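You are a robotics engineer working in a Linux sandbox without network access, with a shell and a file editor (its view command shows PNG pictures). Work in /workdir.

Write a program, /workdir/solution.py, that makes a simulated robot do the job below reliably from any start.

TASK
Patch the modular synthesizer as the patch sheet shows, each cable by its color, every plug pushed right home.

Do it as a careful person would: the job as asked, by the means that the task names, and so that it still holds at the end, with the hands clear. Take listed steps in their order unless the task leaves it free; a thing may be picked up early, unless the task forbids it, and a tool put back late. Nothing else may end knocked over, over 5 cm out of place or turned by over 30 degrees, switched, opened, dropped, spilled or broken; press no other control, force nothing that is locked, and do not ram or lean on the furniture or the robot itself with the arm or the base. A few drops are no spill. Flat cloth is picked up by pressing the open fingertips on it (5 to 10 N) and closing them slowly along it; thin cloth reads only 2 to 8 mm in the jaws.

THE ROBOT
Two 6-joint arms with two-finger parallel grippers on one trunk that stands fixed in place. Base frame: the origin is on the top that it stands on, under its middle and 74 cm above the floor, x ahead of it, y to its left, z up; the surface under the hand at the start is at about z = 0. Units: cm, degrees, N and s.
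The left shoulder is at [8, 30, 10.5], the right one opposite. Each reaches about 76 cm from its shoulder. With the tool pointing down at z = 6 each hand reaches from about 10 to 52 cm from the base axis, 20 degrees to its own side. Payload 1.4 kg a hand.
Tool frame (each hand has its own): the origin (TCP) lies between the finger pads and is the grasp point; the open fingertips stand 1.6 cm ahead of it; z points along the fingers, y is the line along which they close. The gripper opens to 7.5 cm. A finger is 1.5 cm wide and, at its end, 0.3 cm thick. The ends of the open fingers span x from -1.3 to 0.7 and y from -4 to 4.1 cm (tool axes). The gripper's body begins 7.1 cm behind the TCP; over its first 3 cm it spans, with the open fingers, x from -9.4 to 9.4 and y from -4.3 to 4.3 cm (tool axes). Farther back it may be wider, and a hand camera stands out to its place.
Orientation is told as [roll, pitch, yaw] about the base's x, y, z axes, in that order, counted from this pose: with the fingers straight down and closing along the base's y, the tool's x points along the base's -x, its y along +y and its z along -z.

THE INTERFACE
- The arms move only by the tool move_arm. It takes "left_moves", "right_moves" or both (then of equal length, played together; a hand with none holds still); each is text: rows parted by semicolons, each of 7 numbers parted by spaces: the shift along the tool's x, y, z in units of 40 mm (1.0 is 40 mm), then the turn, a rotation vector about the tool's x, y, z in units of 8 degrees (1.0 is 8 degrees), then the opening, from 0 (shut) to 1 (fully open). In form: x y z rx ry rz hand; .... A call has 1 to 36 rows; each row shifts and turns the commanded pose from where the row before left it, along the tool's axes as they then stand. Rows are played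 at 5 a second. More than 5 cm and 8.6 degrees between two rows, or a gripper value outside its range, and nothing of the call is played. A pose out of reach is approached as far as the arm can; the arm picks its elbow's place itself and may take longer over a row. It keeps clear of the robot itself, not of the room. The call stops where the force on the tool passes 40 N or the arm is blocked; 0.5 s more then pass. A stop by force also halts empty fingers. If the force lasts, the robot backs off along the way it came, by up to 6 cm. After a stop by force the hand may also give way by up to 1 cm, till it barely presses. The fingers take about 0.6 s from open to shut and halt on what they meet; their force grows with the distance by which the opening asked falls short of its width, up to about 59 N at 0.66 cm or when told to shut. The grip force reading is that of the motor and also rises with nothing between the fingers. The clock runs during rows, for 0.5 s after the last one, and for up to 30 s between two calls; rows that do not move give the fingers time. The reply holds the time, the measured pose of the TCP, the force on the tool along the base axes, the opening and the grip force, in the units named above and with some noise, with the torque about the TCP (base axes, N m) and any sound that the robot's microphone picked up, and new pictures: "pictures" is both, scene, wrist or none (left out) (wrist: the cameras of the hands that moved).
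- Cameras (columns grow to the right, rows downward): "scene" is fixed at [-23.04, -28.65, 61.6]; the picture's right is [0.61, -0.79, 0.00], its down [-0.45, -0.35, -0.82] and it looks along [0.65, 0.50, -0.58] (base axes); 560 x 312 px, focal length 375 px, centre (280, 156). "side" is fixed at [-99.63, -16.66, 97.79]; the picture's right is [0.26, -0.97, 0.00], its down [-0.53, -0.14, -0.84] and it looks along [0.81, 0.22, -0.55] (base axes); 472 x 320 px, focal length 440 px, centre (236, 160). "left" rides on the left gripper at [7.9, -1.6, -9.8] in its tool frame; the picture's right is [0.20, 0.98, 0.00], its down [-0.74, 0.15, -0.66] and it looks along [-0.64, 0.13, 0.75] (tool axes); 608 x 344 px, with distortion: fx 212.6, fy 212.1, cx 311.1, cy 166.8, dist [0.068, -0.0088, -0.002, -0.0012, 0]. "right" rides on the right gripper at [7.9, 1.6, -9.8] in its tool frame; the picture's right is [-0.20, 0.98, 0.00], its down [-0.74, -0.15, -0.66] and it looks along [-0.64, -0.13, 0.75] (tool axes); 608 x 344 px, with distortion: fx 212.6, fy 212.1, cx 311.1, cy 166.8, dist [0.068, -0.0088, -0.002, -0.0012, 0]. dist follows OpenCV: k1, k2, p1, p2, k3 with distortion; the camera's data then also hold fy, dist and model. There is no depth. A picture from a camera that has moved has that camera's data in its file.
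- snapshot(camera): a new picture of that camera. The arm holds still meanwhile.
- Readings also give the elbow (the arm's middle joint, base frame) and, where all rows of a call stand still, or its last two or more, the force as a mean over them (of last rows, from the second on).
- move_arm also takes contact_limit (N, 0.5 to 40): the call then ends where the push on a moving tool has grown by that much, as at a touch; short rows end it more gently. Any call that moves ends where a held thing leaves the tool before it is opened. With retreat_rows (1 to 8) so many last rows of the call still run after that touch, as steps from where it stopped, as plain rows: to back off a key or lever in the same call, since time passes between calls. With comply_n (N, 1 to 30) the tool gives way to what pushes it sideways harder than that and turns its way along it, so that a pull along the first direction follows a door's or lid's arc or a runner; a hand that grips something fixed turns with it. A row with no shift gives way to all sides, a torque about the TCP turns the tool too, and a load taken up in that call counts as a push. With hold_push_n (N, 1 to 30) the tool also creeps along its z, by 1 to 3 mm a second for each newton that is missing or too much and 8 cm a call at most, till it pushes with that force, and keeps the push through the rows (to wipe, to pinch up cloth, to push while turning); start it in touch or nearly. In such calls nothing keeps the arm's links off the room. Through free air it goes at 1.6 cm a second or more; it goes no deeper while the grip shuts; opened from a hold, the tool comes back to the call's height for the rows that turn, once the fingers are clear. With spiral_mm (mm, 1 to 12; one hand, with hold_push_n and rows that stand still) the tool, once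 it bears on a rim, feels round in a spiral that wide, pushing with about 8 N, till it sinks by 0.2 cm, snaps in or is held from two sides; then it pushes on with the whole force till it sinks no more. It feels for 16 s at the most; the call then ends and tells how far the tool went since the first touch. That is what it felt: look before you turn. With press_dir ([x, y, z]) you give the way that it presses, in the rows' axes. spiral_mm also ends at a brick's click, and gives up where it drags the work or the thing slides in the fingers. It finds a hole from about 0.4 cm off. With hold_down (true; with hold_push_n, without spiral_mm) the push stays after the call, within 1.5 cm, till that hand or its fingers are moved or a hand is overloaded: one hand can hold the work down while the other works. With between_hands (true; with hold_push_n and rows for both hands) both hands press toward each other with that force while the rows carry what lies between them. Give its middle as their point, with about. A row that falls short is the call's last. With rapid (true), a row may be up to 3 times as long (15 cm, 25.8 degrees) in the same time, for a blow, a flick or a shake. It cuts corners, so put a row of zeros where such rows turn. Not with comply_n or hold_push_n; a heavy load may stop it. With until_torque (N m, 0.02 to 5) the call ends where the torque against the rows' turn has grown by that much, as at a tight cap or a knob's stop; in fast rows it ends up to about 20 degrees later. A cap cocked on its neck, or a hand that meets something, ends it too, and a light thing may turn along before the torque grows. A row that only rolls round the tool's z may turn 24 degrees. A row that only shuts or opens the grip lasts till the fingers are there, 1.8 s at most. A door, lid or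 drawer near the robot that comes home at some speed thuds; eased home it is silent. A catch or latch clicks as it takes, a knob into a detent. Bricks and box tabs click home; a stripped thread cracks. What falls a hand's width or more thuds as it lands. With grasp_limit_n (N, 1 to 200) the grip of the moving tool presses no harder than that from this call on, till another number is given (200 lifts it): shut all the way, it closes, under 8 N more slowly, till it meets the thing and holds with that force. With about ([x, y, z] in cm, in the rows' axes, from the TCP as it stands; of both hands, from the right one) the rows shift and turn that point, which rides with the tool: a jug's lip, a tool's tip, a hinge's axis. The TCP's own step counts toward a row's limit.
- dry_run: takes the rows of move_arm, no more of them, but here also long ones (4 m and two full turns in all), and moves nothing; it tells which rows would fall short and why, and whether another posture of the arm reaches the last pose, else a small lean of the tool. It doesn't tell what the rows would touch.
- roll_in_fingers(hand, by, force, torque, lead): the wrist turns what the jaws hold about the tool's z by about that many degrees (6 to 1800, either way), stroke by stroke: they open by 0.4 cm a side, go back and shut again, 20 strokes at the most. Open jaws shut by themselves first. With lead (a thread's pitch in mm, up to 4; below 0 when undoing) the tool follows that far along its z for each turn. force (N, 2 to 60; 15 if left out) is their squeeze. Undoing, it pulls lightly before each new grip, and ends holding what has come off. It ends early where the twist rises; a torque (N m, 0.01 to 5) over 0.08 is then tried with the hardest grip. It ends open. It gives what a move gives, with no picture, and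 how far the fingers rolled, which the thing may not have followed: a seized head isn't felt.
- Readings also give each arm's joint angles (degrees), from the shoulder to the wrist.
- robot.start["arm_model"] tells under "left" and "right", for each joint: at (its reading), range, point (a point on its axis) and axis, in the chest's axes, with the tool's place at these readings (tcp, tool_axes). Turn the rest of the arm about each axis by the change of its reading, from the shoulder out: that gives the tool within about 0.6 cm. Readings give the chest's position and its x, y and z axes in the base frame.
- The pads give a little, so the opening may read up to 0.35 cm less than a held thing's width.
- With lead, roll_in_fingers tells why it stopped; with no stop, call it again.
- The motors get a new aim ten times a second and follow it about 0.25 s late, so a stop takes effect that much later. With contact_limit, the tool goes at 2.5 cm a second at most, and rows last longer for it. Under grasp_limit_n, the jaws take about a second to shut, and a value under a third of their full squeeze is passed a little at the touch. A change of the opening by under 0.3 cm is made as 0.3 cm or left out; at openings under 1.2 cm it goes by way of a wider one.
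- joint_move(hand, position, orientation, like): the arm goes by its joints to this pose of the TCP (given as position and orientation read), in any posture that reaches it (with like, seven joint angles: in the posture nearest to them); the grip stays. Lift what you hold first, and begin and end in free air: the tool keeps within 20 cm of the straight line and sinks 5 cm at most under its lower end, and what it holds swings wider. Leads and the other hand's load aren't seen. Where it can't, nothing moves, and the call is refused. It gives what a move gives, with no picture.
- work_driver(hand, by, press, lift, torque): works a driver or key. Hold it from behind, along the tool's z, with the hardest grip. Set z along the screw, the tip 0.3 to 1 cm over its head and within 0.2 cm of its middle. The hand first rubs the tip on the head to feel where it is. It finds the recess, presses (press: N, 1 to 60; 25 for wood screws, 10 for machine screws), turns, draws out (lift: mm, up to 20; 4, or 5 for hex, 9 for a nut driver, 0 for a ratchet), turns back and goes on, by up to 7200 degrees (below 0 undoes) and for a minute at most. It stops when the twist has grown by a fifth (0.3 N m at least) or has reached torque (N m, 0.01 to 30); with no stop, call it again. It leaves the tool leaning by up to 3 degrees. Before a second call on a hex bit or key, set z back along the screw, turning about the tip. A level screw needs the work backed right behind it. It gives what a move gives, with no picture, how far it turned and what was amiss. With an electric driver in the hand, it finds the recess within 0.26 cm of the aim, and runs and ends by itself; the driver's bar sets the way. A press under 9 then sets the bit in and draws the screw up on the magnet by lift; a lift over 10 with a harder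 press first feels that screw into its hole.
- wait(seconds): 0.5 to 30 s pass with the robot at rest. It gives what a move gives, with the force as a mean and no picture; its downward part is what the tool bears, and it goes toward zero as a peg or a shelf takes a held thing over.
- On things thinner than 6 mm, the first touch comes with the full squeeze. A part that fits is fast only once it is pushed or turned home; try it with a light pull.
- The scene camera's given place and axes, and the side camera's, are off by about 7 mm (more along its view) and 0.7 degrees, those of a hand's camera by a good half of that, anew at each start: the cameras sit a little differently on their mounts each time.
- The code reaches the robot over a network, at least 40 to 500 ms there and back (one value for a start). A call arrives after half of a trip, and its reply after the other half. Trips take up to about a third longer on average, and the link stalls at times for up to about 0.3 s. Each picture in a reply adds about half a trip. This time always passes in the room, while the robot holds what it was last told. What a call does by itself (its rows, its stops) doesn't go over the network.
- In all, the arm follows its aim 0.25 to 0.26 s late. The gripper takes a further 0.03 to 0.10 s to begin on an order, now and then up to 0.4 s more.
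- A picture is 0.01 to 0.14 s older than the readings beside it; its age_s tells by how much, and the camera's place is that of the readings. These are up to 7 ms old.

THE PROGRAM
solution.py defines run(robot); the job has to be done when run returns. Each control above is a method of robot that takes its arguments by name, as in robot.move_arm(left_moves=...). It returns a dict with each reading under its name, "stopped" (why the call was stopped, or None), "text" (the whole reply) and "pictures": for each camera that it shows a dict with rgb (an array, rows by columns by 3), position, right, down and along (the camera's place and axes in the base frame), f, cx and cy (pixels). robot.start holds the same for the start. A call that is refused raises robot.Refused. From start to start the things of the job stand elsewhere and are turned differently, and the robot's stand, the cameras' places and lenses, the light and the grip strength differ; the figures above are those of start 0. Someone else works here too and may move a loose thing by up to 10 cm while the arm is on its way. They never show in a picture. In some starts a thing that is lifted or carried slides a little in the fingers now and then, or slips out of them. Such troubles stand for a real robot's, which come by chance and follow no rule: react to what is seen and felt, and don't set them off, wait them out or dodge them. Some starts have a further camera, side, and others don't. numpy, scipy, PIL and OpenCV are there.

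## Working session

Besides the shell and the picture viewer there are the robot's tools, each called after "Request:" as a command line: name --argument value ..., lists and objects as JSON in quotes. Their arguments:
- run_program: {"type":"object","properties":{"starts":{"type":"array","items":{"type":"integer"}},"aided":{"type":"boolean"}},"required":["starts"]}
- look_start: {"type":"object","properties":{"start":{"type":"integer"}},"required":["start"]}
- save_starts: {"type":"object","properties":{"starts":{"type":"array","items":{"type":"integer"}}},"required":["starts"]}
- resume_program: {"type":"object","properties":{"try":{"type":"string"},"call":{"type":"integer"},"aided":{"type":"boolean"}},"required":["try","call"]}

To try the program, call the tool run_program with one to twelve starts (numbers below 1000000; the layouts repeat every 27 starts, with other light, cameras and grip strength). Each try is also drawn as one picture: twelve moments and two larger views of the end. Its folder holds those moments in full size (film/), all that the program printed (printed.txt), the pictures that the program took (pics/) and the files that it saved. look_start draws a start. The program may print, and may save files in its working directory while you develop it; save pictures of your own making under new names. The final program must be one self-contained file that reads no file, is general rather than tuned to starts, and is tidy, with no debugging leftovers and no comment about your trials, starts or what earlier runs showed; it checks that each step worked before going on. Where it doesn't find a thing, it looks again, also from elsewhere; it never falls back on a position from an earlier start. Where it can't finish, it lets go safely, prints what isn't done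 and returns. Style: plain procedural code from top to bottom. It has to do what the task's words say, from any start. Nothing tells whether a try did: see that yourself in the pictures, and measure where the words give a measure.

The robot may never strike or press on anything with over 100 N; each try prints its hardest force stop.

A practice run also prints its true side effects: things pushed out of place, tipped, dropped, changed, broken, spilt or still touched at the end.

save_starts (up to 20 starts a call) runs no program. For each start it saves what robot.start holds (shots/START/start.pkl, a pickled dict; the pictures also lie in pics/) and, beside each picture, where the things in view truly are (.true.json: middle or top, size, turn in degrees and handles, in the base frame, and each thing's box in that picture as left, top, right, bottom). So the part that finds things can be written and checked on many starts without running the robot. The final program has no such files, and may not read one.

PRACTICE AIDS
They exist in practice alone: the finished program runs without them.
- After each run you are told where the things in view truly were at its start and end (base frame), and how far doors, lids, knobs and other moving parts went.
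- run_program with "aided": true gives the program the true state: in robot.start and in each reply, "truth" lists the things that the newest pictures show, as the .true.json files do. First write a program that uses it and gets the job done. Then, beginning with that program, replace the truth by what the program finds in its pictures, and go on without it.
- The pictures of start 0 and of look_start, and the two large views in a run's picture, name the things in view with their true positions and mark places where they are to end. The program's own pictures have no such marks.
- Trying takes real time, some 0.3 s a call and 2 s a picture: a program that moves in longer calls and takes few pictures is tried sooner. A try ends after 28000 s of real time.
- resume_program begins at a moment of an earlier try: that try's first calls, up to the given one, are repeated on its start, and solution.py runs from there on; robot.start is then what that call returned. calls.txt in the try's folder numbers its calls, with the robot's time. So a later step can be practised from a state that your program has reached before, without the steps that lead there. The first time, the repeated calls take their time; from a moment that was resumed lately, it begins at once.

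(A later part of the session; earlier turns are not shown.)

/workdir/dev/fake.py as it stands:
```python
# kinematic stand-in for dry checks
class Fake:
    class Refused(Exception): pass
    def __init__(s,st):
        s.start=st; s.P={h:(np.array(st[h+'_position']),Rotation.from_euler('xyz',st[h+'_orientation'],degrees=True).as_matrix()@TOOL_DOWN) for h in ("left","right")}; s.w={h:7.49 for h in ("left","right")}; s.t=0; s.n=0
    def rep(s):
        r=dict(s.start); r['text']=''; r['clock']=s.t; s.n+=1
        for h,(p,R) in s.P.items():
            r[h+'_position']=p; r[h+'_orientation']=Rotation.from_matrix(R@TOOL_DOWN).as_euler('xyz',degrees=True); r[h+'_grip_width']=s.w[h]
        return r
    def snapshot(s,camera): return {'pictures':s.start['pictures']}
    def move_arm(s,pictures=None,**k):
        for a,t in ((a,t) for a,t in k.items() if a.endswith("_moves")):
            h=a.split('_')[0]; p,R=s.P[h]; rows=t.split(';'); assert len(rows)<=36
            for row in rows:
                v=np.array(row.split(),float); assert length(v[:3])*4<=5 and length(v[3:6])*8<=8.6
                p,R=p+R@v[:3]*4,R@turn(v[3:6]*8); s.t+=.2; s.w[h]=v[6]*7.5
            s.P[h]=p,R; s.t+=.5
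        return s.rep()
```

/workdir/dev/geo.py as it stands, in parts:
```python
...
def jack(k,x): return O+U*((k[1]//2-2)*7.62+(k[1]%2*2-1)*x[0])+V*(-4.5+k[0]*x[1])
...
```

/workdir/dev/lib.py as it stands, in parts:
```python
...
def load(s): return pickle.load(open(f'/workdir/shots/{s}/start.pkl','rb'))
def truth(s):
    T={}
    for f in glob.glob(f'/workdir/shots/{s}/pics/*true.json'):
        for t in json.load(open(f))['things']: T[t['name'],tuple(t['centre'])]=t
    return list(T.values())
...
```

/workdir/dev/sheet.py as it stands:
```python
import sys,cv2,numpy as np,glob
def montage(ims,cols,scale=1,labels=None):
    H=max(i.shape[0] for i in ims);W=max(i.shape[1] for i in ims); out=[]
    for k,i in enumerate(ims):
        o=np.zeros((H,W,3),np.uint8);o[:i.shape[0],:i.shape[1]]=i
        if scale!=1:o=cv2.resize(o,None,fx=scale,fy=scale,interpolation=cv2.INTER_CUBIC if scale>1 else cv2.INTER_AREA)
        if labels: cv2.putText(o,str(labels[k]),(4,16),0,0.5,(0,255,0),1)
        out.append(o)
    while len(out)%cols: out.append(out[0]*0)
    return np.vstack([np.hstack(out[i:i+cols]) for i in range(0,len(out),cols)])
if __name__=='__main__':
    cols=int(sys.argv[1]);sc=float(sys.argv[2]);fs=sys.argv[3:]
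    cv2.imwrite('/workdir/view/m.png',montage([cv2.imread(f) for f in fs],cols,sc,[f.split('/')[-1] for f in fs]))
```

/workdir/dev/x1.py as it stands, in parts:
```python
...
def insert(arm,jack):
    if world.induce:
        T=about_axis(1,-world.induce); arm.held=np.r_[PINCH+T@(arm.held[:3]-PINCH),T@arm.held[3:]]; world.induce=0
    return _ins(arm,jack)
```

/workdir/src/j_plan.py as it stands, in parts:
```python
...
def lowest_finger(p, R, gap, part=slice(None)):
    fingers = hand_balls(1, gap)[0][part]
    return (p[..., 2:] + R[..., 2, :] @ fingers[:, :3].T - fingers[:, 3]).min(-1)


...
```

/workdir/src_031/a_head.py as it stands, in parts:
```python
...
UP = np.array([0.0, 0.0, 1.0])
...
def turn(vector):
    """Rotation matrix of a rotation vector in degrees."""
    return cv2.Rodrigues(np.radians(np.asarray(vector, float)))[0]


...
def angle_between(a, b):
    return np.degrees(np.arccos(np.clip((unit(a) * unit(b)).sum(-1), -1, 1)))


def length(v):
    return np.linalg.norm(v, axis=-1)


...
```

```bash
cd /workdir; python3 dev/s.py 032; grep -E '##|heard|STOP|plug_in' runs/032_start4/notes.txt | cut -c1-190 | head -90
```

```text
032_start4 t=1494 calls=602 ok: r:out2/1 g:out1/1
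  [9-11] y:out0 7s [11]body X  the arm was stopped
     x2 more
  [24-27] y:out0 2s [26]REFUSED [27]body X  the arm was stopped
     x6 more
  [66-109] y:in2 112s [68]REFUSED Ls90t0w1.06 p2 rg X  the fingers found no plug in the jack
  [112-116] y:in2 7s rg X  the fingers found no plug in the jack
  [154-196] r:in4 118s Ls80t9w1.04 p2 rg X  the fingers found no plug in the jack
  [199-203] r:in4 8s rg X  the fingers found no plug in the jack
  [206-270] r:in4 173s Ls110t20w1.04 p7 rg X  the fingers found no plug in the jack
  [273-277] r:in4 7s rg X  the fingers found no plug in the jack
  [280-331] r:in4 136s Ls90t4w1.06 p4 rg X  the fingers found no plug in the jack
  [334-338] r:in4 7s rg X  the fingers found no plug in the jack
  [341-396] g:out1 156s Ls56t34w1.06 p9 X  the plug did not find the jack
  [436-496] g:in6 167s Ls90t0w1.06 p9 X  the plug did not find the jack
  [501-557] g:in6 154s Ls44t30w1.04 p9 X  the plug did not find the jack
  [562-569] g:in6 18s Ls56t34! X  the grip is too near an end of the plug
[9 t38] >> plug_in [yellow [out 0]]
[11 t38] STOP None ["left hand out of reach, approached as far as the arm can: row 25 (row 25: the arm would meet the robot's body; short by 2.5 cm and 7.0 degrees)"]
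[11 t45] plug_in [yellow [out 0]] RAISED the arm was stopped
[14 t48] >> plug_in [yellow [out 0]]
[16 t48] STOP None ["left hand out of reach, approached as far as the arm can: row 2 (row 2: the arm would meet the robot's body; short by 0.5 cm and 1.0 degrees)"]
[16 t50] plug_in [yellow [out 0]] RAISED the arm was stopped
[19 t52] >> plug_in [yellow [out 0]]
[21 t52] STOP None ["left hand out of reach, approached as far as the arm can: row 1 (row 1: the arm would meet the robot's body; short by 1.2 cm and 2.0 degrees)"]
[21 t54] plug_in [yellow [out 0]] RAISED the arm was stopped
[24 t56] >> plug_in [yellow [out 0]]
[27 t56] STOP None ["left hand out of reach, approached as far as the arm can: row 2 (row 2: the arm would meet the robot's body; short by 3.1 cm and 8.0 degrees)"]
[27 t58] plug_in [yellow [out 0]] RAISED the arm was stopped
[30 t60] >> plug_in [yellow [out 0]]
[33 t60] STOP None ["left hand out of reach, approached as far as the arm can: row 1 (row 1: the arm would meet the robot's body; short by 0.9 cm and 2.0 degrees)"]
[33 t62] plug_in [yellow [out 0]] RAISED the arm was stopped
[36 t64] >> plug_in [yellow [out 0]]
[39 t64] STOP None ["left hand out of reach, approached as far as the arm can: row 1 (row 1: the arm would meet the robot's body; short by 1.0 cm and 2.0 degrees)"]
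[39 t66] plug_in [yellow [out 0]] RAISED the arm was stopped
[42 t68] >> plug_in [yellow [in 2]]
[45 t68] STOP None ["left hand out of reach, approached as far as the arm can: row 1 (row 1: the arm would meet the robot's body; short by 1.0 cm and 2.0 degrees)"]
[45 t70] plug_in [yellow [in 2]] RAISED the arm was stopped
[48 t72] >> plug_in [yellow [in 2]]
[51 t72] STOP None ["left hand out of reach, approached as far as the arm can: row 2 (row 2: the arm would meet the robot's body; short by 2.0 cm and 4.0 degrees)"]
[51 t74] plug_in [yellow [in 2]] RAISED the arm was stopped
[54 t76] >> plug_in [yellow [in 2]]
[57 t76] STOP None ["left hand out of reach, approached as far as the arm can: row 1 (row 1: the arm would meet the robot's body; short by 1.1 cm and 2.0 degrees)"]
[57 t78] plug_in [yellow [in 2]] RAISED the arm was stopped
[60 t80] >> plug_in [yellow [in 2]]
[63 t80] STOP None ["left hand out of reach, approached as far as the arm can: row 2 (row 2: the arm would meet the robot's body; short by 2.8 cm and 3.0 degrees)"]
[63 t82] plug_in [yellow [in 2]] RAISED the arm was stopped
[66 t84] >> plug_in [yellow [in 2]]
[82 t123] ## bear z0.9 al-90 sd1 ht0 slant90/90 w1.1 F0 g16 => z0.9 al-103 sd-1 ht34 slant69/90 w1.14 F6 g11
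[84 t127] ## turn_in_fingers z4.3 al-90 sd1 ht1 slant90/90 w1.06 F0 g60 => z4.5 al-102 sd-3 ht34 slant68/60 w1.08 F-1 g60
[99 t174] ## bear z7.2 al-10 sd2 ht59 slant69/60 w1.12 F0 g15 => z6.7 al-43 sd5 ht25 slant67/60 w1.16 F3 g11
[102 t181] ## bear z6.7 al-43 sd5 ht25 slant68/60 w1.12 F-0 g29 => z6.7 al-44 sd5 ht25 slant69/60 w1.12 F12 g28
[103 t186] ## bear z6.7 al-44 sd5 ht25 slant69/60 w1.12 F12 g28 => z6.7 al-44 sd5 ht24 slant68/60 w1.12 F21 g27
[106 t191] ## push_in z6.7 al-43 sd5 ht25 slant68/60 w1.16 F-1 g11 => z5.6 al-84 sd-32 ht25 slant114/0 w2.62 F1 g0
[109 t196] ## regrip z5.6 al-84 sd-32 ht25 slant114/0 w2.62 F1 g0 RAISED the fingers found no plug in the jack
[109 t196] plug_in [yellow [in 2]] RAISED the fingers found no plug in the jack
[112 t201] >> plug_in [yellow [in 2]]
[116 t208] ## regrip z5.6 al-62 sd-65 ht25 slant116/0 w2.6 F-0 g0 RAISED the fingers found no plug in the jack
[116 t208] plug_in [yellow [in 2]] RAISED the fingers found no plug in the jack
[119 t213] >> plug_in [red [out 2]]
[132 t249] ## bear z0.6 al-90 sd1 ht40 slant130/130 w1.1 F1 g15 => z1.0 al-106 sd-3 ht35 slant71/130 w1.14 F5 g11
[134 t253] ## turn_in_fingers z2.4 al-91 sd0 ht40 slant131/130 w1.03 F-1 g60 => z4.5 al-106 sd-3 ht35 slant71/59 w1.06 F-1 g60
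[147 t292] ## bear z7.1 al-5 sd1 ht68 slant73/69 w1.12 F1 g16 => z7.1 al-11 sd2 ht24 slant35/69 w1.14 F10 g11
[150 t299] ## bear z7.1 al-11 sd2 ht25 slant35/69 w1.1 F0 g28 => z6.6 al-4 sd1 ht23 slant27/69 w1.1 F13 g28
[151 t299] heard snap
[151 t304] ## bear z6.6 al-4 sd1 ht23 slant27/69 w1.1 F13 g28 => z6.2 al-2 sd0 ht21 slant23/69 w1.1 F19 g28
[153 t307] ## push_in z7.1 al-11 sd2 ht25 slant35/69 w1.14 F-0 g11 => z6.2 al-2 sd0 ht22 slant24/0 w2.6 F-1 g0
[154 t309] plug_in [red [out 2]] -> None
[154 t309] >> plug_in [red [in 4]]
[166 t349] ## bear z0.7 al-87 sd4 ht10 slant77/80 w1.1 F0 g15 => z1.0 al-105 sd-15 ht34 slant72/80 w1.12 F6 g12
[168 t353] ## turn_in_fingers z4.8 al-66 sd17 ht9 slant76/80 w1.04 F-1 g60 => z4.9 al-104 sd-16 ht34 slant71/60 w1.08 F0 g60
[185 t404] ## bear z7.3 al-12 sd7 ht59 slant71/60 w1.12 F-1 g15 => z6.9 al-39 sd3 ht24 slant63/60 w1.16 F3 g10
[188 t411] ## bear z6.9 al-39 sd3 ht25 slant64/60 w1.1 F0 g28 => z6.5 al-48 sd3 ht25 slant73/60 w1.1 F8 g27
[189 t416] ## bear z6.5 al-48 sd3 ht25 slant73/60 w1.1 F8 g27 => z6.5 al-53 sd4 ht24 slant77/60 w1.1 F19 g27
[192 t421] ## push_in z6.9 al-39 sd3 ht25 slant64/60 w1.16 F-1 g10 => z5.7 al-59 sd-64 ht25 slant109/0 w2.6 F2 g0
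[196 t427] ## regrip z5.7 al-59 sd-64 ht25 slant109/0 w2.6 F2 g0 RAISED the fingers found no plug in the jack
[196 t427] plug_in [red [in 4]] RAISED the fingers found no plug in the jack
[199 t432] >> plug_in [red [in 4]]
[203 t440] ## regrip z5.7 al-29 sd-80 ht24 slant99/0 w2.6 F0 g0 RAISED the fingers found no plug in the jack
[203 t440] plug_in [red [in 4]] RAISED the fingers found no plug in the jack
[206 t444] >> plug_in [red [in 4]]
[218 t477] ## bear z0.8 al-87 sd-5 ht20 slant107/110 w1.1 F1 g14 => z1.0 al-102 sd29 ht34 slant73/110 w1.14 F4 g12
[220 t481] ## turn_in_fingers z8.8 al-88 sd-3 ht19 slant107/110 w1.04 F0 g60 => z4.1 al-101 sd27 ht33 slant73/60 w1.08 F-0 g60
[260 t595] ## bear z7.2 al-10 sd-10 ht59 slant69/60 w1.12 F1 g15 => z5.9 al-71 sd-19 ht22 slant95/60 w1.14 F4 g10
[263 t602] ## bear z5.9 al-71 sd-19 ht22 slant96/60 w1.1 F0 g27 => z5.9 al-74 sd-17 ht22 slant97/60 w1.1 F13 g28
[264 t607] ## bear z5.9 al-74 sd-17 ht22 slant97/60 w1.1 F13 g28 => z5.9 al-74 sd-17 ht22 slant97/60 w1.1 F20 g27
[267 t612] ## push_in z5.9 al-71 sd-19 ht22 slant95/60 w1.14 F2 g10 => z5.7 al-73 sd-46 ht22 slant107/0 w2.6 F3 g0
[270 t617] ## regrip z5.7 al-73 sd-46 ht22 slant107/0 w2.6 F3 g0 RAISED the fingers found no plug in the jack
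[270 t617] plug_in [red [in 4]] RAISED the fingers found no plug in the jack
[273 t622] >> plug_in [red [in 4]]
[277 t629] ## regrip z5.7 al-65 sd-56 ht24 slant109/0 w2.6 F1 g0 RAISED the fingers found no plug in the jack
[277 t629] plug_in [red [in 4]] RAISED the fingers found no plug in the jack
[280 t634] >> plug_in [red [in 4]]
[292 t668] ## bear z0.8 al-90 sd0 ht1 slant89/89 w1.12 F-1 g15 => z0.9 al-101 sd25 ht33 slant71/89 w1.14 F6 g11
[294 t672] ## turn_in_fingers z9.2 al-87 sd-3 ht3 slant89/89 w1.06 F-1 g60 => z4.3 al-100 sd23 ht32 slant71/61 w1.08 F-0 g60
[321 t749] ## bear z7.2 al-9 sd-8 ht59 slant68/61 w1.12 F-1 g15 => z6.7 al-37 sd-24 ht24 slant63/61 w1.16 F5 g10
[324 t756] ## bear z6.7 al-37 sd-24 ht25 slant64/61 w1.1 F0 g27 => z6.7 al-37 sd-25 ht25 slant65/61 w1.1 F12 g27
[325 t760] ## bear z6.7 al-37 sd-25 ht25 slant65/61 w1.1 F12 g27 => z6.7 al-37 sd-25 ht25 slant64/61 w1.1 F20 g27
[328 t765] ## push_in z6.7 al-37 sd-24 ht25 slant64/61 w1.16 F1 g10 => z5.7 al-52 sd-67 ht25 slant106/0 w2.6 F3 g0
[331 t770] ## regrip z5.7 al-52 sd-67 ht25 slant106/0 w2.6 F3 g0 RAISED the fingers found no plug in the jack
[331 t770] plug_in [red [in 4]] RAISED the fingers found no plug in the jack
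[334 t775] >> plug_in [red [in 4]]
[338 t782] ## regrip z5.7 al-43 sd-73 ht24 slant104/0 w2.6 F0 g0 RAISED the fingers found no plug in the jack
[338 t782] plug_in [red [in 4]] RAISED the fingers found no plug in the jack
[341 t787] >> plug_in [green [out 1]]
[396 t943] plug_in [green [out 1]] RAISED the plug did not find the jack
[401 t957] >> plug_in [green [out 1]]
```

```bash
cd /workdir && grep -E 'set_down|carry|fit_held|take |##' runs/032_start4/notes.txt | sed -E 's/set_down \[[^]]*\] ([-0-9.]+)[^>]*> \[[^]]*\]/sd/; s/fit_held.*view. [a-z]+\]/fh/' | awk -F'[][ ]' '($2>=78 && $2<=98)||($2>=341 && $2<=560)' | cut -c1-200
```

```text
[78 t112] take [<left s90 t0 c1.8 [39.17 33.16  0.6  -0.73  0.68  0.  ]> yellow] -> None [-0.27 -0.    0.95  1.    0.    0.  ] 1.06
[82 t123] ## bear z0.9 al-90 sd1 ht0 slant90/90 w1.1 F0 g16 => z0.9 al-103 sd-1 ht34 slant69/90 w1.14 F6 g11
[83 t124] fh -> [[-0.43  0.13  0.88  0.86  0.05  0.5 ] 0.30] [([33.1, 41.2, 0.6], -132.0, 90), ([31.2, 37.5, 0.9], -129.0, 103)]
[84 t127] ## turn_in_fingers z4.3 al-90 sd1 ht1 slant90/90 w1.06 F0 g60 => z4.5 al-102 sd-3 ht34 slant68/60 w1.08 F-1 g60
[86 t134] carry [left [in 2]] -> -19.66 [([42.1, 28.9, 1.5], -160.0, 57), ([45.2, 15.0, 11.7], -120.0, 10)]
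[89 t140] sd rel [-0.13  1.03 -0.16] [([46.2, 16.3, 7.5], -119.0, 12)]
[93 t152] sd rel [ 0.27  0.28 -0.15] [([46.2, 15.5, 7.5], -119.0, 10)]
[96 t163] sd rel [ 0.59  0.17 -0.43] [([46.4, 15.2, 7.2], -119.0, 10)]
[349 t808] fh -> [[0.56 0.02 1.57 0.83 0.05 0.56] 0.41] [([52.2, 42.4, 0.7], 180.0, 93), ([49.3, 40.5, 0.9], -160.0, 101)]
[350 t811] take [<left s56 t34 c4.7 [52.67 41.98  0.6  -0.33  0.94  0.  ]> green] -> None [0.56 0.02 1.57 0.83 0.05 0.56] 1.06
[352 t819] carry [left [out 1]] -> -11.66 [([46.6, 20.7, 11.6], -94.0, 14), ([46.9, 42.9, 0.6], -175.0, 90)]
[356 t827] sd rel [-0.09  0.95 -0.11] [([46.7, 21.8, 7.5], -94.0, 15)]
[361 t841] sd rel [ 0.33  0.05 -0.11] [([46.8, 20.9, 7.5], -94.0, 14)]
[367 t856] sd rel [ 0.24 -0.05 -0.09] [([46.7, 20.8, 7.5], -94.0, 14)]
[371 t868] sd rel [ 0.47 -0.17 -0.15] [([47.0, 20.7, 7.5], -94.0, 15)]
[375 t881] sd rel [-0.02 -0.39 -0.12] [([46.4, 20.6, 7.5], -94.0, 15)]
[379 t893] sd rel [ 0.66  0.12 -0.15] [([47.2, 20.9, 7.4], -93.0, 16)]
[383 t905] sd rel [ 0.32  0.01 -0.12] [([46.8, 20.9, 7.5], -93.0, 16)]
[387 t917] sd rel [ 0.1   0.23 -0.11] [([46.6, 21.2, 7.5], -93.0, 16)]
[393 t932] sd rel [ 0.56 -0.05 -0.14] [([47.0, 20.7, 7.5], -94.0, 17)]
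[396 t943] sd rel [-0.36  0.08 -0.15] [([46.1, 21.1, 7.5], -93.0, 17)]
[407 t971] fh -> [[0.14 0.05 1.13 0.69 0.01 0.72] 0.33] [([31.6, 42.9, 0.8], -153.0, 77), ([43.6, 46.8, 0.6], 148.0, 90)]
[408 t974] take [<left s44 t32 c0.3 [32.26 43.13  0.92 -0.42  0.87 -0.24]> green] -> None [0.14 0.05 1.13 0.69 0.01 0.72] 1.08
[410 t980] carry [left [out 1]] -> -51.66 [([46.7, 20.4, 12.4], -135.0, 1), ([42.0, 43.7, 0.6], 16.0, 90)]
[413 t987] sd rel [-0.13  0.68 -0.09] [([47.2, 21.4, 7.5], -134.0, 4)]
[418 t1000] sd rel [ 0.18  0.04 -0.58] [([46.8, 20.8, 7.0], -134.0, 3)]
[421 t1010] ## bear z7.0 al-3 sd-0 ht44 slant47/44 w1.12 F0 g15 => z7.0 al-7 sd-1 ht30 slant36/44 w1.14 F11 g15
[424 t1018] ## bear z7.0 al-7 sd-1 ht30 slant37/44 w1.1 F1 g29 => z6.7 al-4 sd-0 ht29 slant33/44 w1.1 F11 g29
[425 t1023] ## bear z6.7 al-4 sd-0 ht29 slant33/44 w1.1 F11 g29 => z6.5 al-2 sd-0 ht29 slant31/44 w1.1 F20 g29
[428 t1028] ## push_in z7.0 al-7 sd-1 ht30 slant37/44 w1.14 F1 g15 => z6.3 al-2 sd-0 ht29 slant31/0 w2.6 F0 g0
[431 t1032] ## regrip z6.3 al-2 sd-0 ht29 slant31/0 w2.6 F0 g0 => z6.3 al-1 sd-0 ht29 slant30/0 w1.06 F0 g60
[433 t1039] ## bear z6.3 al-1 sd-0 ht29 slant30/0 w1.08 F-0 g31 => z6.3 al-2 sd-0 ht29 slant31/0 w1.08 F12 g32
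[435 t1041] ## push_in z6.3 al-1 sd-0 ht29 slant30/0 w1.06 F0 g60 => z6.3 al-2 sd-0 ht29 slant31/0 w2.58 F0 g0
[443 t1062] fh -> [[-0.27  0.06  0.98  1.    0.01  0.  ] 0.22] [([46.7, 20.8, 6.3], -132.0, 1), ([44.9, 36.9, 0.6], -161.0, 90)]
[444 t1065] take [<left s90 t0 c1.8 [45.53 36.95  0.6  -0.34  0.94  0.  ]> green] -> None [-0.3   0.    0.96  1.   -0.    0.  ] 1.06
[448 t1075] ## bear z0.9 al-90 sd1 ht0 slant90/90 w1.12 F-1 g15 => z1.0 al-105 sd17 ht34 slant72/90 w1.14 F5 g11
[449 t1076] fh -> [[-0.29  0.04  0.99  0.86  0.06  0.5 ] 0.30] [([46.7, 20.8, 6.3], -132.0, 1), ([35.9, 40.4, 1.0], -170.0, 106)]
[450 t1079] ## turn_in_fingers z4.4 al-90 sd0 ht1 slant90/90 w1.06 F0 g60 => z4.8 al-105 sd17 ht34 slant72/60 w1.08 F-0 g60
[451 t1084] carry [left [in 6]] -> -35.66 [([46.7, 20.8, 6.3], -132.0, 0), ([33.3, 6.0, 11.5], -99.0, 14)]
[455 t1092] sd rel [0.2  1.14 0.04] [([34.7, 6.8, 7.5], -98.0, 15)]
[459 t1104] sd rel [ 0.07 -0.05  0.04] [([33.9, 5.9, 7.5], -99.0, 14)]
[464 t1118] sd rel [-0.12  0.2   0.05] [([33.9, 6.3, 7.5], -99.0, 14)]
[467 t1129] sd rel [0.42 0.17 0.04] [([34.3, 5.9, 7.5], -99.0, 14)]
[471 t1142] sd rel [-0.36  0.01  0.05] [([33.6, 6.3, 7.5], -99.0, 14)]
[475 t1154] sd rel [ 0.71  0.2  -0.06] [([34.5, 5.8, 7.4], -99.0, 14)]
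[480 t1167] sd rel [0.21 0.16 0.05] [([34.1, 6.0, 7.5], -99.0, 14)]
[485 t1181] sd rel [-0.04  0.13  0.05] [([33.9, 6.2, 7.5], -100.0, 14)]
[491 t1196] sd rel [0.49 0.1  0.05] [([34.3, 5.8, 7.5], -99.0, 14)]
[496 t1211] sd rel [-0.52  0.04  0.06] [([33.5, 6.4, 7.5], -99.0, 14)]
[510 t1246] fh -> [[0.25 0.04 1.37 0.69 0.09 0.72] 0.36] [([46.7, 20.8, 6.3], -131.0, 0), ([33.6, 36.9, 0.6], 150.0, 90)]
[511 t1249] take [<left s44 t30 c1.0 [33.61 36.98  1.01  0.49  0.83 -0.28]> green] -> None [0.25 0.04 1.37 0.69 0.09 0.72] 1.04
[512 t1254] carry [left [in 6]] -> -35.66 [([46.7, 20.8, 6.3], -131.0, 0), ([34.2, 6.1, 11.5], -92.0, 17)]
[515 t1260] sd rel [-0.33  0.85 -0.1 ] [([34.6, 6.6, 7.4], -93.0, 21)]
[518 t1271] sd rel [ 0.22  0.18 -0.21] [([34.4, 5.8, 7.4], -93.0, 24)]
[524 t1286] sd rel [ 0.41  0.4  -0.36] [([34.7, 5.9, 7.2], -95.0, 30)]
[528 t1298] sd rel [-0.08  0.41 -0.49] [([34.3, 6.2, 7.1], -96.0, 34)]
[534 t1314] sd rel [ 0.06  0.43 -0.6 ] [([34.3, 6.2, 7.1], -97.0, 38)]
[538 t1326] sd rel [ 0.37  0.71 -0.69] [([34.7, 6.2, 7.0], -98.0, 40)]
[542 t1338] sd rel [-0.56  0.66 -0.74] [([34.0, 6.7, 6.9], -100.0, 42)]
[548 t1354] sd rel [ 0.05  0.72 -0.79] [([34.5, 6.4, 6.9], -101.0, 43)]
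[553 t1367] sd rel [ 0.53  0.5  -0.85] [([34.8, 5.9, 6.9], -103.0, 45)]
[557 t1379] sd rel [-0.45  0.65 -0.9 ] [([34.1, 6.7, 6.8], -103.0, 46)]
```

```bash
cd /workdir && python3 - <<'E'
import pickle,sys,numpy as np
sys.path.insert(0,'dev')
np.set_printoptions(suppress=True,precision=1,linewidth=200)
L=pickle.load(open('runs/032_start4/log.pkl','rb'))
C=[e for e in L if e[0]=='call']
for i in (8,9,10,11,12,13,15,20):
    r=C[i][3]; print(i+1,C[i][1],r.get('left_position'),r.get('left_joint angles'),r.get('left_elbow'))
E
sed -n 8,22p runs/032_start4/notes.txt | cut -c1-160; grep REFUSED runs/032_start4/notes.txt | head -2 | cut -c1-300
```

```text
9 move_arm [37.84, 6.8, 26.22] [35.3, 3.2, 0.0, 76.9, 57.9, 87.2, -3.2] [8.79, 28.0, 36.88]
10 snapshot None None None
11 move_arm [-9.53, 7.31, 66.81] [123.1, -20.0, 0.0, 61.9, 16.5, 94.2, 24.1] [9.81, 35.9, 35.32]
12 joint_move [-9.5, 7.29, 66.81] [123.1, -20.0, 0.0, 61.9, 16.6, 94.3, 24.0] [9.81, 35.9, 35.32]
13 move_arm [-9.41, 7.23, 66.79] [122.9, -20.0, 0.0, 61.8, 16.6, 94.2, 24.0] [9.81, 35.9, 35.32]
14 move_arm [-9.41, 7.23, 66.8] [122.9, -20.0, 0.0, 61.8, 16.6, 94.2, 24.0] [9.81, 35.9, 35.32]
16 move_arm [-10.38, 9.52, 66.48] [125.2, -23.0, 0.0, 65.2, 15.3, 90.6, 23.4] [10.79, 36.79, 34.8]
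21 move_arm [-10.49, 9.51, 66.4] [125.4, -22.9, 0.0, 65.3, 15.3, 90.6, 23.3] [10.79, 36.79, 34.8]
[7 t31]    see left 13 [ 0.08 -0.1   0.35] 0.92
[8 t34]    see left 26 [ 0.09 -0.24  0.07] 0.37
[8 t34] calibrate [left] -> None
[9 t38]    see left - [0. 0. 0.] 0.00
[9 t38] read_sheet [] -> [[yellow [[out 0] [in 2]]] [red [[out 2] [in 4]]] [green [[out 1] [in 6]]] [blue [[out 4] [in 8]]] [white [[out 6] [in 9]]]]
[9 t38] >> connect [yellow [out 0]]
[9 t38] >> plug_in [yellow [out 0]]
[10 t38] find_plugs [[view-] yellow] -> [[[-35.93   9.65   0.58   0.8   -0.59  -0.02] 0.50] [[38.94 32.66  0.61 -0.81  0.58 -0.02] 0.49] [[41.28 35.59  0.61 -0.
[11 t38] STOP None ["left hand out of reach, approached as far as the arm can: row 25 (row 25: the arm would meet the robot's body; short by 2.5 cm and 7.0 degr
[11 t45] locate [yellow] RAISED the arm was stopped
[11 t45] plug_in [yellow [out 0]] RAISED the arm was stopped
[14 t48] back_off [left [out 0]] -> None
[14 t48] >> plug_in [yellow [out 0]]
[15 t48] find_plugs [[view-] yellow] -> [[[-35.94   9.63   0.59   0.83  -0.56   0.  ] 0.53] [[55.21 26.44  0.62  0.96 -0.27 -0.03] 0.50] [[39.11 32.52  0.61 -0.
[16 t48] STOP None ["left hand out of reach, approached as far as the arm can: row 2 (row 2: the arm would meet the robot's body; short by 0.5 cm and 1.0 degree
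[22 t54] REFUSED joint_move it found no way there; nothing moved
[26 t56] REFUSED joint_move it found no way there; nothing moved
```

```bash
cd /workdir
cat dev/lib.py; cat > dev/t30.py <<'E'
import sys,pickle,glob,re
exec(open('/workdir/dev/lib.py').read())
for d in sorted(glob.glob('/workdir/runs/03[12]_*')):
    L=pickle.load(open(d+'/log.pkl','rb')); n=0; last=None
    for e in L:
        if e[0]=='call':
            n+=1; last=e
        if e[0]=='keep' and e[1]=='see' and e[2]['held'] is not None:
            k=e[2]; p,R=k['pose']; tilt=angle_between(R[:,2],-UP)
            if p[2]<2.2 and 'truth' in last[3] and abs(R[2,1])<0.12 and tilt>15:
                T=[t for t in last[3]['truth'] if 'plug' in t['name'] and length(np.array(t['centre'])-p)<2.5]
                if len(T)!=1: continue
                t=T[0]; c=(np.array(t['centre'])-p)@R
                fl=(p+R@np.array([-9.3,0,-5.5]))[2]-0.8
                print(d[-8:],n,f"ht{tilt:.0f} roll{np.degrees(np.arcsin(R[2,1])):.0f} tips{lowest_finger(p,R,1.1,slice(8)):.2f} flare{fl:.2f} | z{t['centre'][2]} tilt{t['tilt']} inhand",np.round(c[[0,2]],2),'w',k['width'])
E
python3 dev/t30.py | sort -k3,3 | cut -c1-120
```

```text
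import glob,pickle,json,time,sys
import numpy as np
np.set_printoptions(suppress=True,linewidth=200,precision=2)
for f in sorted(glob.glob('/workdir/src/[a-y]_*.py')): exec(compile(open(f).read(),f,'exec'))
from sheet import montage
def load(s): return pickle.load(open(f'/workdir/shots/{s}/start.pkl','rb'))
def truth(s):
    T={}
    for f in glob.glob(f'/workdir/shots/{s}/pics/*true.json'):
        for t in json.load(open(f))['things']: T[t['name'],tuple(t['centre'])]=t
    return list(T.values())
def show(ims,cols=3,scale=1,labels=None): cv2.imwrite('/workdir/view/m.png',montage([i[...,::-1] if i.ndim==3 else np.dstack([i]*3) for i in ims],cols,scale,labels))
def runlog(d):
    """calls of a logged run, with pictures loaded lazily"""
    import os
    d=d if d.startswith('/') else glob.glob(f'/workdir/runs/{d}*')[0]
    L=pickle.load(open(d+'/log.pkl','rb')); files=sorted(f for f in glob.glob(d+'/pics/*.png') if not os.path.basename(f).startswith('000'))
    files.sort(key=lambda f:int(os.path.basename(f).split('_')[0])); k=0
    for e in L:
        if e[0]=='call':
            for n,p in e[3].get('pictures',{}).items():
                assert files[k].endswith(n+'.png'),(files[k],n); p['file']=files[k]; k+=1
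    return L
def withrgb(p): return p if 'rgb' in p else dict(p,rgb=cv2.imread(p['file'])[...,::-1])
def replay(name,upto=10**9):
    """runs the filter over a logged run; yields (call number, view, reply)"""
    L=runlog(name); begin(Fake(L[0][1])); n=0
    for e in L[1:]:
        if e[0]!='call': continue
        n+=1; r=e[3]
        if n>upto: return
        if 'clock' in r:
            before=[a.q for a in ARMS]; take_reply(dict(r,pictures={}))
            for a,b in zip(ARMS,before): a.way=np.clip(a.way+(a.q-b)/0.3,-1,1)
        for a in ARMS:
            if a.name in r.get('pictures',{}):
                world.reply['pictures']={a.name:withrgb(r['pictures'][a.name])}; yield n,a,r
exec(open('/workdir/dev/fake.py').read())
def draw_plug(im,view,plug,col=(255,0,255),k=1,off=(0,0)):
    a,_=outline_pixels(view,plug[None],0.)
    for p in np.vstack([a[0],project(view,(plug[:3]+TIP*plug[3:])[None])]): cv2.circle(im,tuple(np.round((p-off+.5)*k*8-4).astype(int).tolist()),8,col,-1,cv2.LINE_AA,3)
def crop_plug(view,plugs,half=45,k=3,gain=1):
    c=np.clip(np.round(project(view,plugs[0][None,:3])[0]).astype(int),half,np.array(view['grey'].shape[::-1])-half)-half
    im=cv2.resize(np.uint8(255*(view['rgb'][c[1]:c[1]+2*half,c[0]:c[0]+2*half]/255.)**(1/gain)),None,fx=k,fy=k,interpolation=cv2.INTER_CUBIC)
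    for p,col in zip(plugs,((255,0,255),(0,255,255),(0,255,0))): draw_plug(im,view,p,col,k,c)
    return im
def loadview(v,f):
    rgb=np.ascontiguousarray(cv2.imread(f)[...,::-1]); return dict(v,rgb=rgb,grey=rgb.astype(np.float32).mean(2))
1_start4 143 ht19 roll-0 tips0.19 flare9.20 | z0.6 tilt90 inhand [0.81 0.92] w 1.04
1_start4 155 ht19 roll0 tips0.14 flare9.15 | z0.6 tilt90 inhand [1.14 0.75] w 1.04
1_start4 197 ht19 roll0 tips0.17 flare9.17 | z0.6 tilt90 inhand [1.28 0.73] w 1.08
1_start4 236 ht19 roll0 tips0.18 flare9.17 | z0.6 tilt90 inhand [1.42 0.7 ] w 1.04
1_start4 326 ht19 roll0 tips0.14 flare9.13 | z0.6 tilt90 inhand [1.25 0.72] w 1.04
1_start4 342 ht19 roll0 tips0.13 flare9.11 | z0.6 tilt90 inhand [1.25 0.71] w 1.08
1_start4 410 ht19 roll0 tips0.11 flare9.10 | z0.6 tilt90 inhand [1.16 0.72] w 1.08
1_start4 448 ht19 roll-0 tips0.11 flare9.11 | z0.6 tilt90 inhand [1.09 0.74] w 1.08
1_start4 460 ht19 roll0 tips0.09 flare9.08 | z0.6 tilt90 inhand [1.11 0.72] w 1.06
1_start4 593 ht19 roll-0 tips0.15 flare3.19 | z0.9 tilt75 inhand [0.95 1.27] w 1.1
1_start4 278 ht20 roll0 tips0.05 flare2.87 | z0.6 tilt90 inhand [-1.34  0.68] w 1.08
1_start3 652 ht24 roll0 tips0.23 flare2.30 | z0.9 tilt74 inhand [0.79 1.41] w 1.1
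1_start6 236 ht26 roll-5 tips0.27 flare2.09 | z0.6 tilt91 inhand [-0.67  1.15] w 1.09
1_start8 204 ht28 roll0 tips0.12 flare1.47 | z0.7 tilt84 inhand [0.12 1.25] w 1.08
1_start4 102 ht29 roll0 tips0.24 flare10.25 | z0.6 tilt90 inhand [1.27 0.57] w 1.04
1_start4 168 ht29 roll0 tips0.27 flare10.29 | z0.6 tilt90 inhand [1.28 0.6 ] w 1.1
1_start4 181 ht29 roll0 tips0.22 flare10.22 | z0.6 tilt90 inhand [1.28 0.55] w 1.08
1_start4 355 ht29 roll0 tips0.18 flare10.21 | z0.6 tilt90 inhand [1.27 0.51] w 1.08
1_start4 423 ht29 roll0 tips0.24 flare10.24 | z0.6 tilt90 inhand [1.18 0.63] w 1.08
1_start4 89 ht29 roll-0 tips0.28 flare10.30 | z0.6 tilt90 inhand [1.28 0.61] w 1.08
1_start2 320 ht30 roll-0 tips0.12 flare1.05 | z0.6 tilt90 inhand [-0.57  0.99] w 1.08
1_start4 727 ht30 roll-0 tips0.13 flare1.13 | z0.6 tilt91 inhand [0.12 1.4 ] w 1.1
1_start4 76 ht30 roll-0 tips0.24 flare10.31 | z0.6 tilt90 inhand [1.1  0.65] w 1.08
1_start6 339 ht30 roll7 tips0.50 flare1.58 | z0.6 tilt90 inhand [-0.18  1.82] w 1.08
1_start6 509 ht30 roll1 tips0.37 flare1.26 | z0.6 tilt89 inhand [-0.15  1.54] w 1.09
1_start8 141 ht30 roll1 tips0.24 flare1.11 | z0.7 tilt84 inhand [0.31 1.53] w 1.1
1_start8 243 ht30 roll0 tips0.14 flare1.00 | z0.6 tilt90 inhand [-0.17  1.25] w 1.09
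_start13 155 ht30 roll-0 tips0.16 flare1.03 | z0.6 tilt90 inhand [-0.62  1.01] w 1.1
1_start3 302 ht31 roll6 tips0.14 flare1.15 | z0.6 tilt90 inhand [0.28 1.53] w 1.09
1_start8 340 ht31 roll0 tips0.16 flare0.86 | z0.6 tilt90 inhand [-0.21  1.25] w 1.1
2_start4 407 ht32 roll-1 tips0.20 flare0.69 | z0.8 tilt77 inhand [0.24 1.36] w 1.08
2_start4 293 ht33 roll-0 tips0.17 flare0.43 | z0.9 tilt104 inhand [0.29 1.25] w 1.08
1_start2 35 ht34 roll-0 tips0.11 flare0.22 | z0.6 tilt91 inhand [1.05 2.06] w 1.08
1_start3 423 ht34 roll-0 tips0.03 flare0.12 | z0.6 tilt90 inhand [-0.09  1.2 ] w 1.09
1_start8 274 ht34 roll-0 tips0.16 flare0.31 | z0.7 tilt94 inhand [-0.05  1.25] w 1.05
2_start4 167 ht34 roll0 tips0.40 flare0.54 | z1.0 tilt106 inhand [-0.09  1.14] w 1.08
2_start4 219 ht34 roll-0 tips0.09 flare0.30 | z1.0 tilt106 inhand [0.86 1.41] w 1.08
2_start4 349 ht34 roll-0 tips0.01 flare0.09 | z0.7 tilt93 inhand [0.39 1.38] w 1.06
2_start4 449 ht34 roll1 tips0.17 flare0.31 | z1.0 tilt106 inhand [0.03 0.95] w 1.08
2_start4 83 ht34 roll1 tips0.11 flare0.28 | z0.9 tilt103 inhand [-0.08  0.93] w 1.08
1_start4 488 ht35 roll0 tips0.22 flare0.09 | z0.6 tilt90 inhand [0.49 1.84] w 1.08
1_start6 430 ht35 roll1 tips0.06 flare0.12 | z0.6 tilt90 inhand [-0.76  0.77] w 1.11
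1_start6 593 ht35 roll1 tips0.54 flare0.57 | z0.7 tilt93 inhand [-0.15  1.65] w 1.09
2_start4 133 ht35 roll-1 tips0.16 flare0.21 | z1.0 tilt106 inhand [0.42 1.23] w 1.06
2_start4 569 ht35 roll1 tips0.20 flare0.11 | z0.7 tilt94 inhand [0.45 1.67] w 1.03
2_start4 589 ht35 roll-0 tips0.14 flare0.07 | z0.8 tilt97 inhand [1.22 2.01] w 0.91
2_start4 599 ht35 roll-0 tips0.13 flare0.13 | z0.7 tilt95 inhand [0.64 1.7 ] w 1.04
_start13 189 ht35 roll-0 tips0.13 flare0.08 | z0.6 tilt90 inhand [-0.53  1.01] w 1.1
_start13 622 ht35 roll-0 tips0.01 flare0.03 | z0.6 tilt91 inhand [0.17 1.34] w 1.1
1_start2 571 ht36 roll1 tips0.22 flare0.05 | z0.6 tilt90 inhand [0.88 2.12] w 1.1
1_start4 1143 ht36 roll0 tips0.21 flare-0.10 | z0.6 tilt92 inhand [-0.02  1.47] w 1.08
1_start4 29 ht36 roll-1 tips0.14 flare0.02 | z0.6 tilt90 inhand [0.3  1.63] w 1.1
1_start6 301 ht36 roll-5 tips0.27 flare0.15 | z0.7 tilt88 inhand [0.04 1.43] w 1.11
1_start8 44 ht36 roll0 tips0.13 flare-0.17 | z0.6 tilt90 inhand [-0.37  1.11] w 1.08
_start13 119 ht36 roll-0 tips0.16 flare-0.09 | z0.6 tilt90 inhand [-0.47  1.09] w 1.1
_start13 18 ht36 roll0 tips0.22 flare-0.04 | z0.6 tilt90 inhand [-0.36  1.23] w 1.1
_start13 718 ht36 roll0 tips0.21 flare0.01 | z0.6 tilt90 inhand [-0.48  1.13] w 1.1
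1_start2 200 ht37 roll1 tips0.17 flare-0.23 | z0.6 tilt91 inhand [1.07 2.25] w 1.08
1_start6 176 ht37 roll0 tips0.47 flare0.10 | z0.6 tilt90 inhand [-0.47  1.46] w 1.11
1_start6 25 ht37 roll0 tips0.23 flare-0.12 | z0.6 tilt90 inhand [0.17 1.64] w 1.11
1_start6 730 ht37 roll3 tips0.46 flare-0.01 | z0.6 tilt90 inhand [0.25 2.03] w 1.11
1_start4 1130 ht39 roll1 tips0.33 flare11.04 | z0.6 tilt90 inhand [-0.29  1.66] w 1.08
1_start4 114 ht39 roll-0 tips0.30 flare11.02 | z0.6 tilt90 inhand [1.33 0.29] w 1.08
1_start4 436 ht39 roll0 tips0.23 flare10.95 | z0.6 tilt90 inhand [1.19 0.32] w 1.08
1_start4 249 ht40 roll0 tips0.25 flare10.99 | z0.6 tilt90 inhand [1.31 0.24] w 1.04
1_start4 367 ht40 roll0 tips0.26 flare10.99 | z0.6 tilt90 inhand [1.33 0.24] w 1.08
_start13 595 ht40 roll-0 tips0.18 flare10.92 | z0.6 tilt90 inhand [0.55 0.76] w 1.1
2_start4 127 ht41 roll-0 tips0.23 flare11.01 | z0.6 tilt90 inhand [0.59 0.8 ] w 1.06
1_start4 63 ht42 roll-0 tips0.28 flare11.12 | z0.6 tilt89 inhand [0.85 0.62] w 1.12
```

```bash
cd /workdir/dev && python3 - <<'E'
exec(open('lib.py').read())
P=[];S=[]
for s in range(27):
    T=truth(s); sy=[t for t in T if 'synth' in t['name']]
    pl=np.array([t['centre'] for t in T if 'plug' in t['name']]); P.append(pl)
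    if sy:
        c=np.array(sy[0]['centre']); a=sy[0]['yaw']; loc=(pl-c)@turn([0,0,a]); S.append(np.r_[c[:2],a,loc[:,0].min(),loc[:,0].max(),loc[:,1].min(),loc[:,1].max()])
P=np.vstack(P); print(P.min(0),P.max(0),len(P)); S=np.array(S); print(len(S)); print(S.min(0)); print(S.max(0))
E
grep -n 'heard' ../runs/032_start4/notes.txt | head
```

```text
[  2.5 -63.3   0.6] [73.5 54.8  0.7] 262
22
[  38.2   -29.8  -136.    -50.22   24.65  -31.86  -19.02]
[ 49.9   10.8  -39.   -17.81  42.47 -17.39   1.85]
184:[151 t299] heard snap
462:[433 t1034] heard snap
```

```bash
cd /workdir && cat dev/ed.py && cp -r src src_032 && python3 - <<'E'
import sys; sys.path.insert(0,'dev')
from ed import *
import inspect,ed
print([n for n in dir(ed) if not n.startswith('_')])
E
```

```text
def sub(p,a,b):
    p='/workdir/src/'+p; s=open(p).read(); assert s.count(a)==1,(p,a,s.count(a)); open(p,'w').write(s.replace(a,b))
def cut(p,a,b,new):
    p='/workdir/src/'+p; s=open(p).read(); i=s.index(a); j=s.index(b,i) if b else len(s); open(p,'w').write(s[:i]+new+s[j:])
['cut', 'sub']
```

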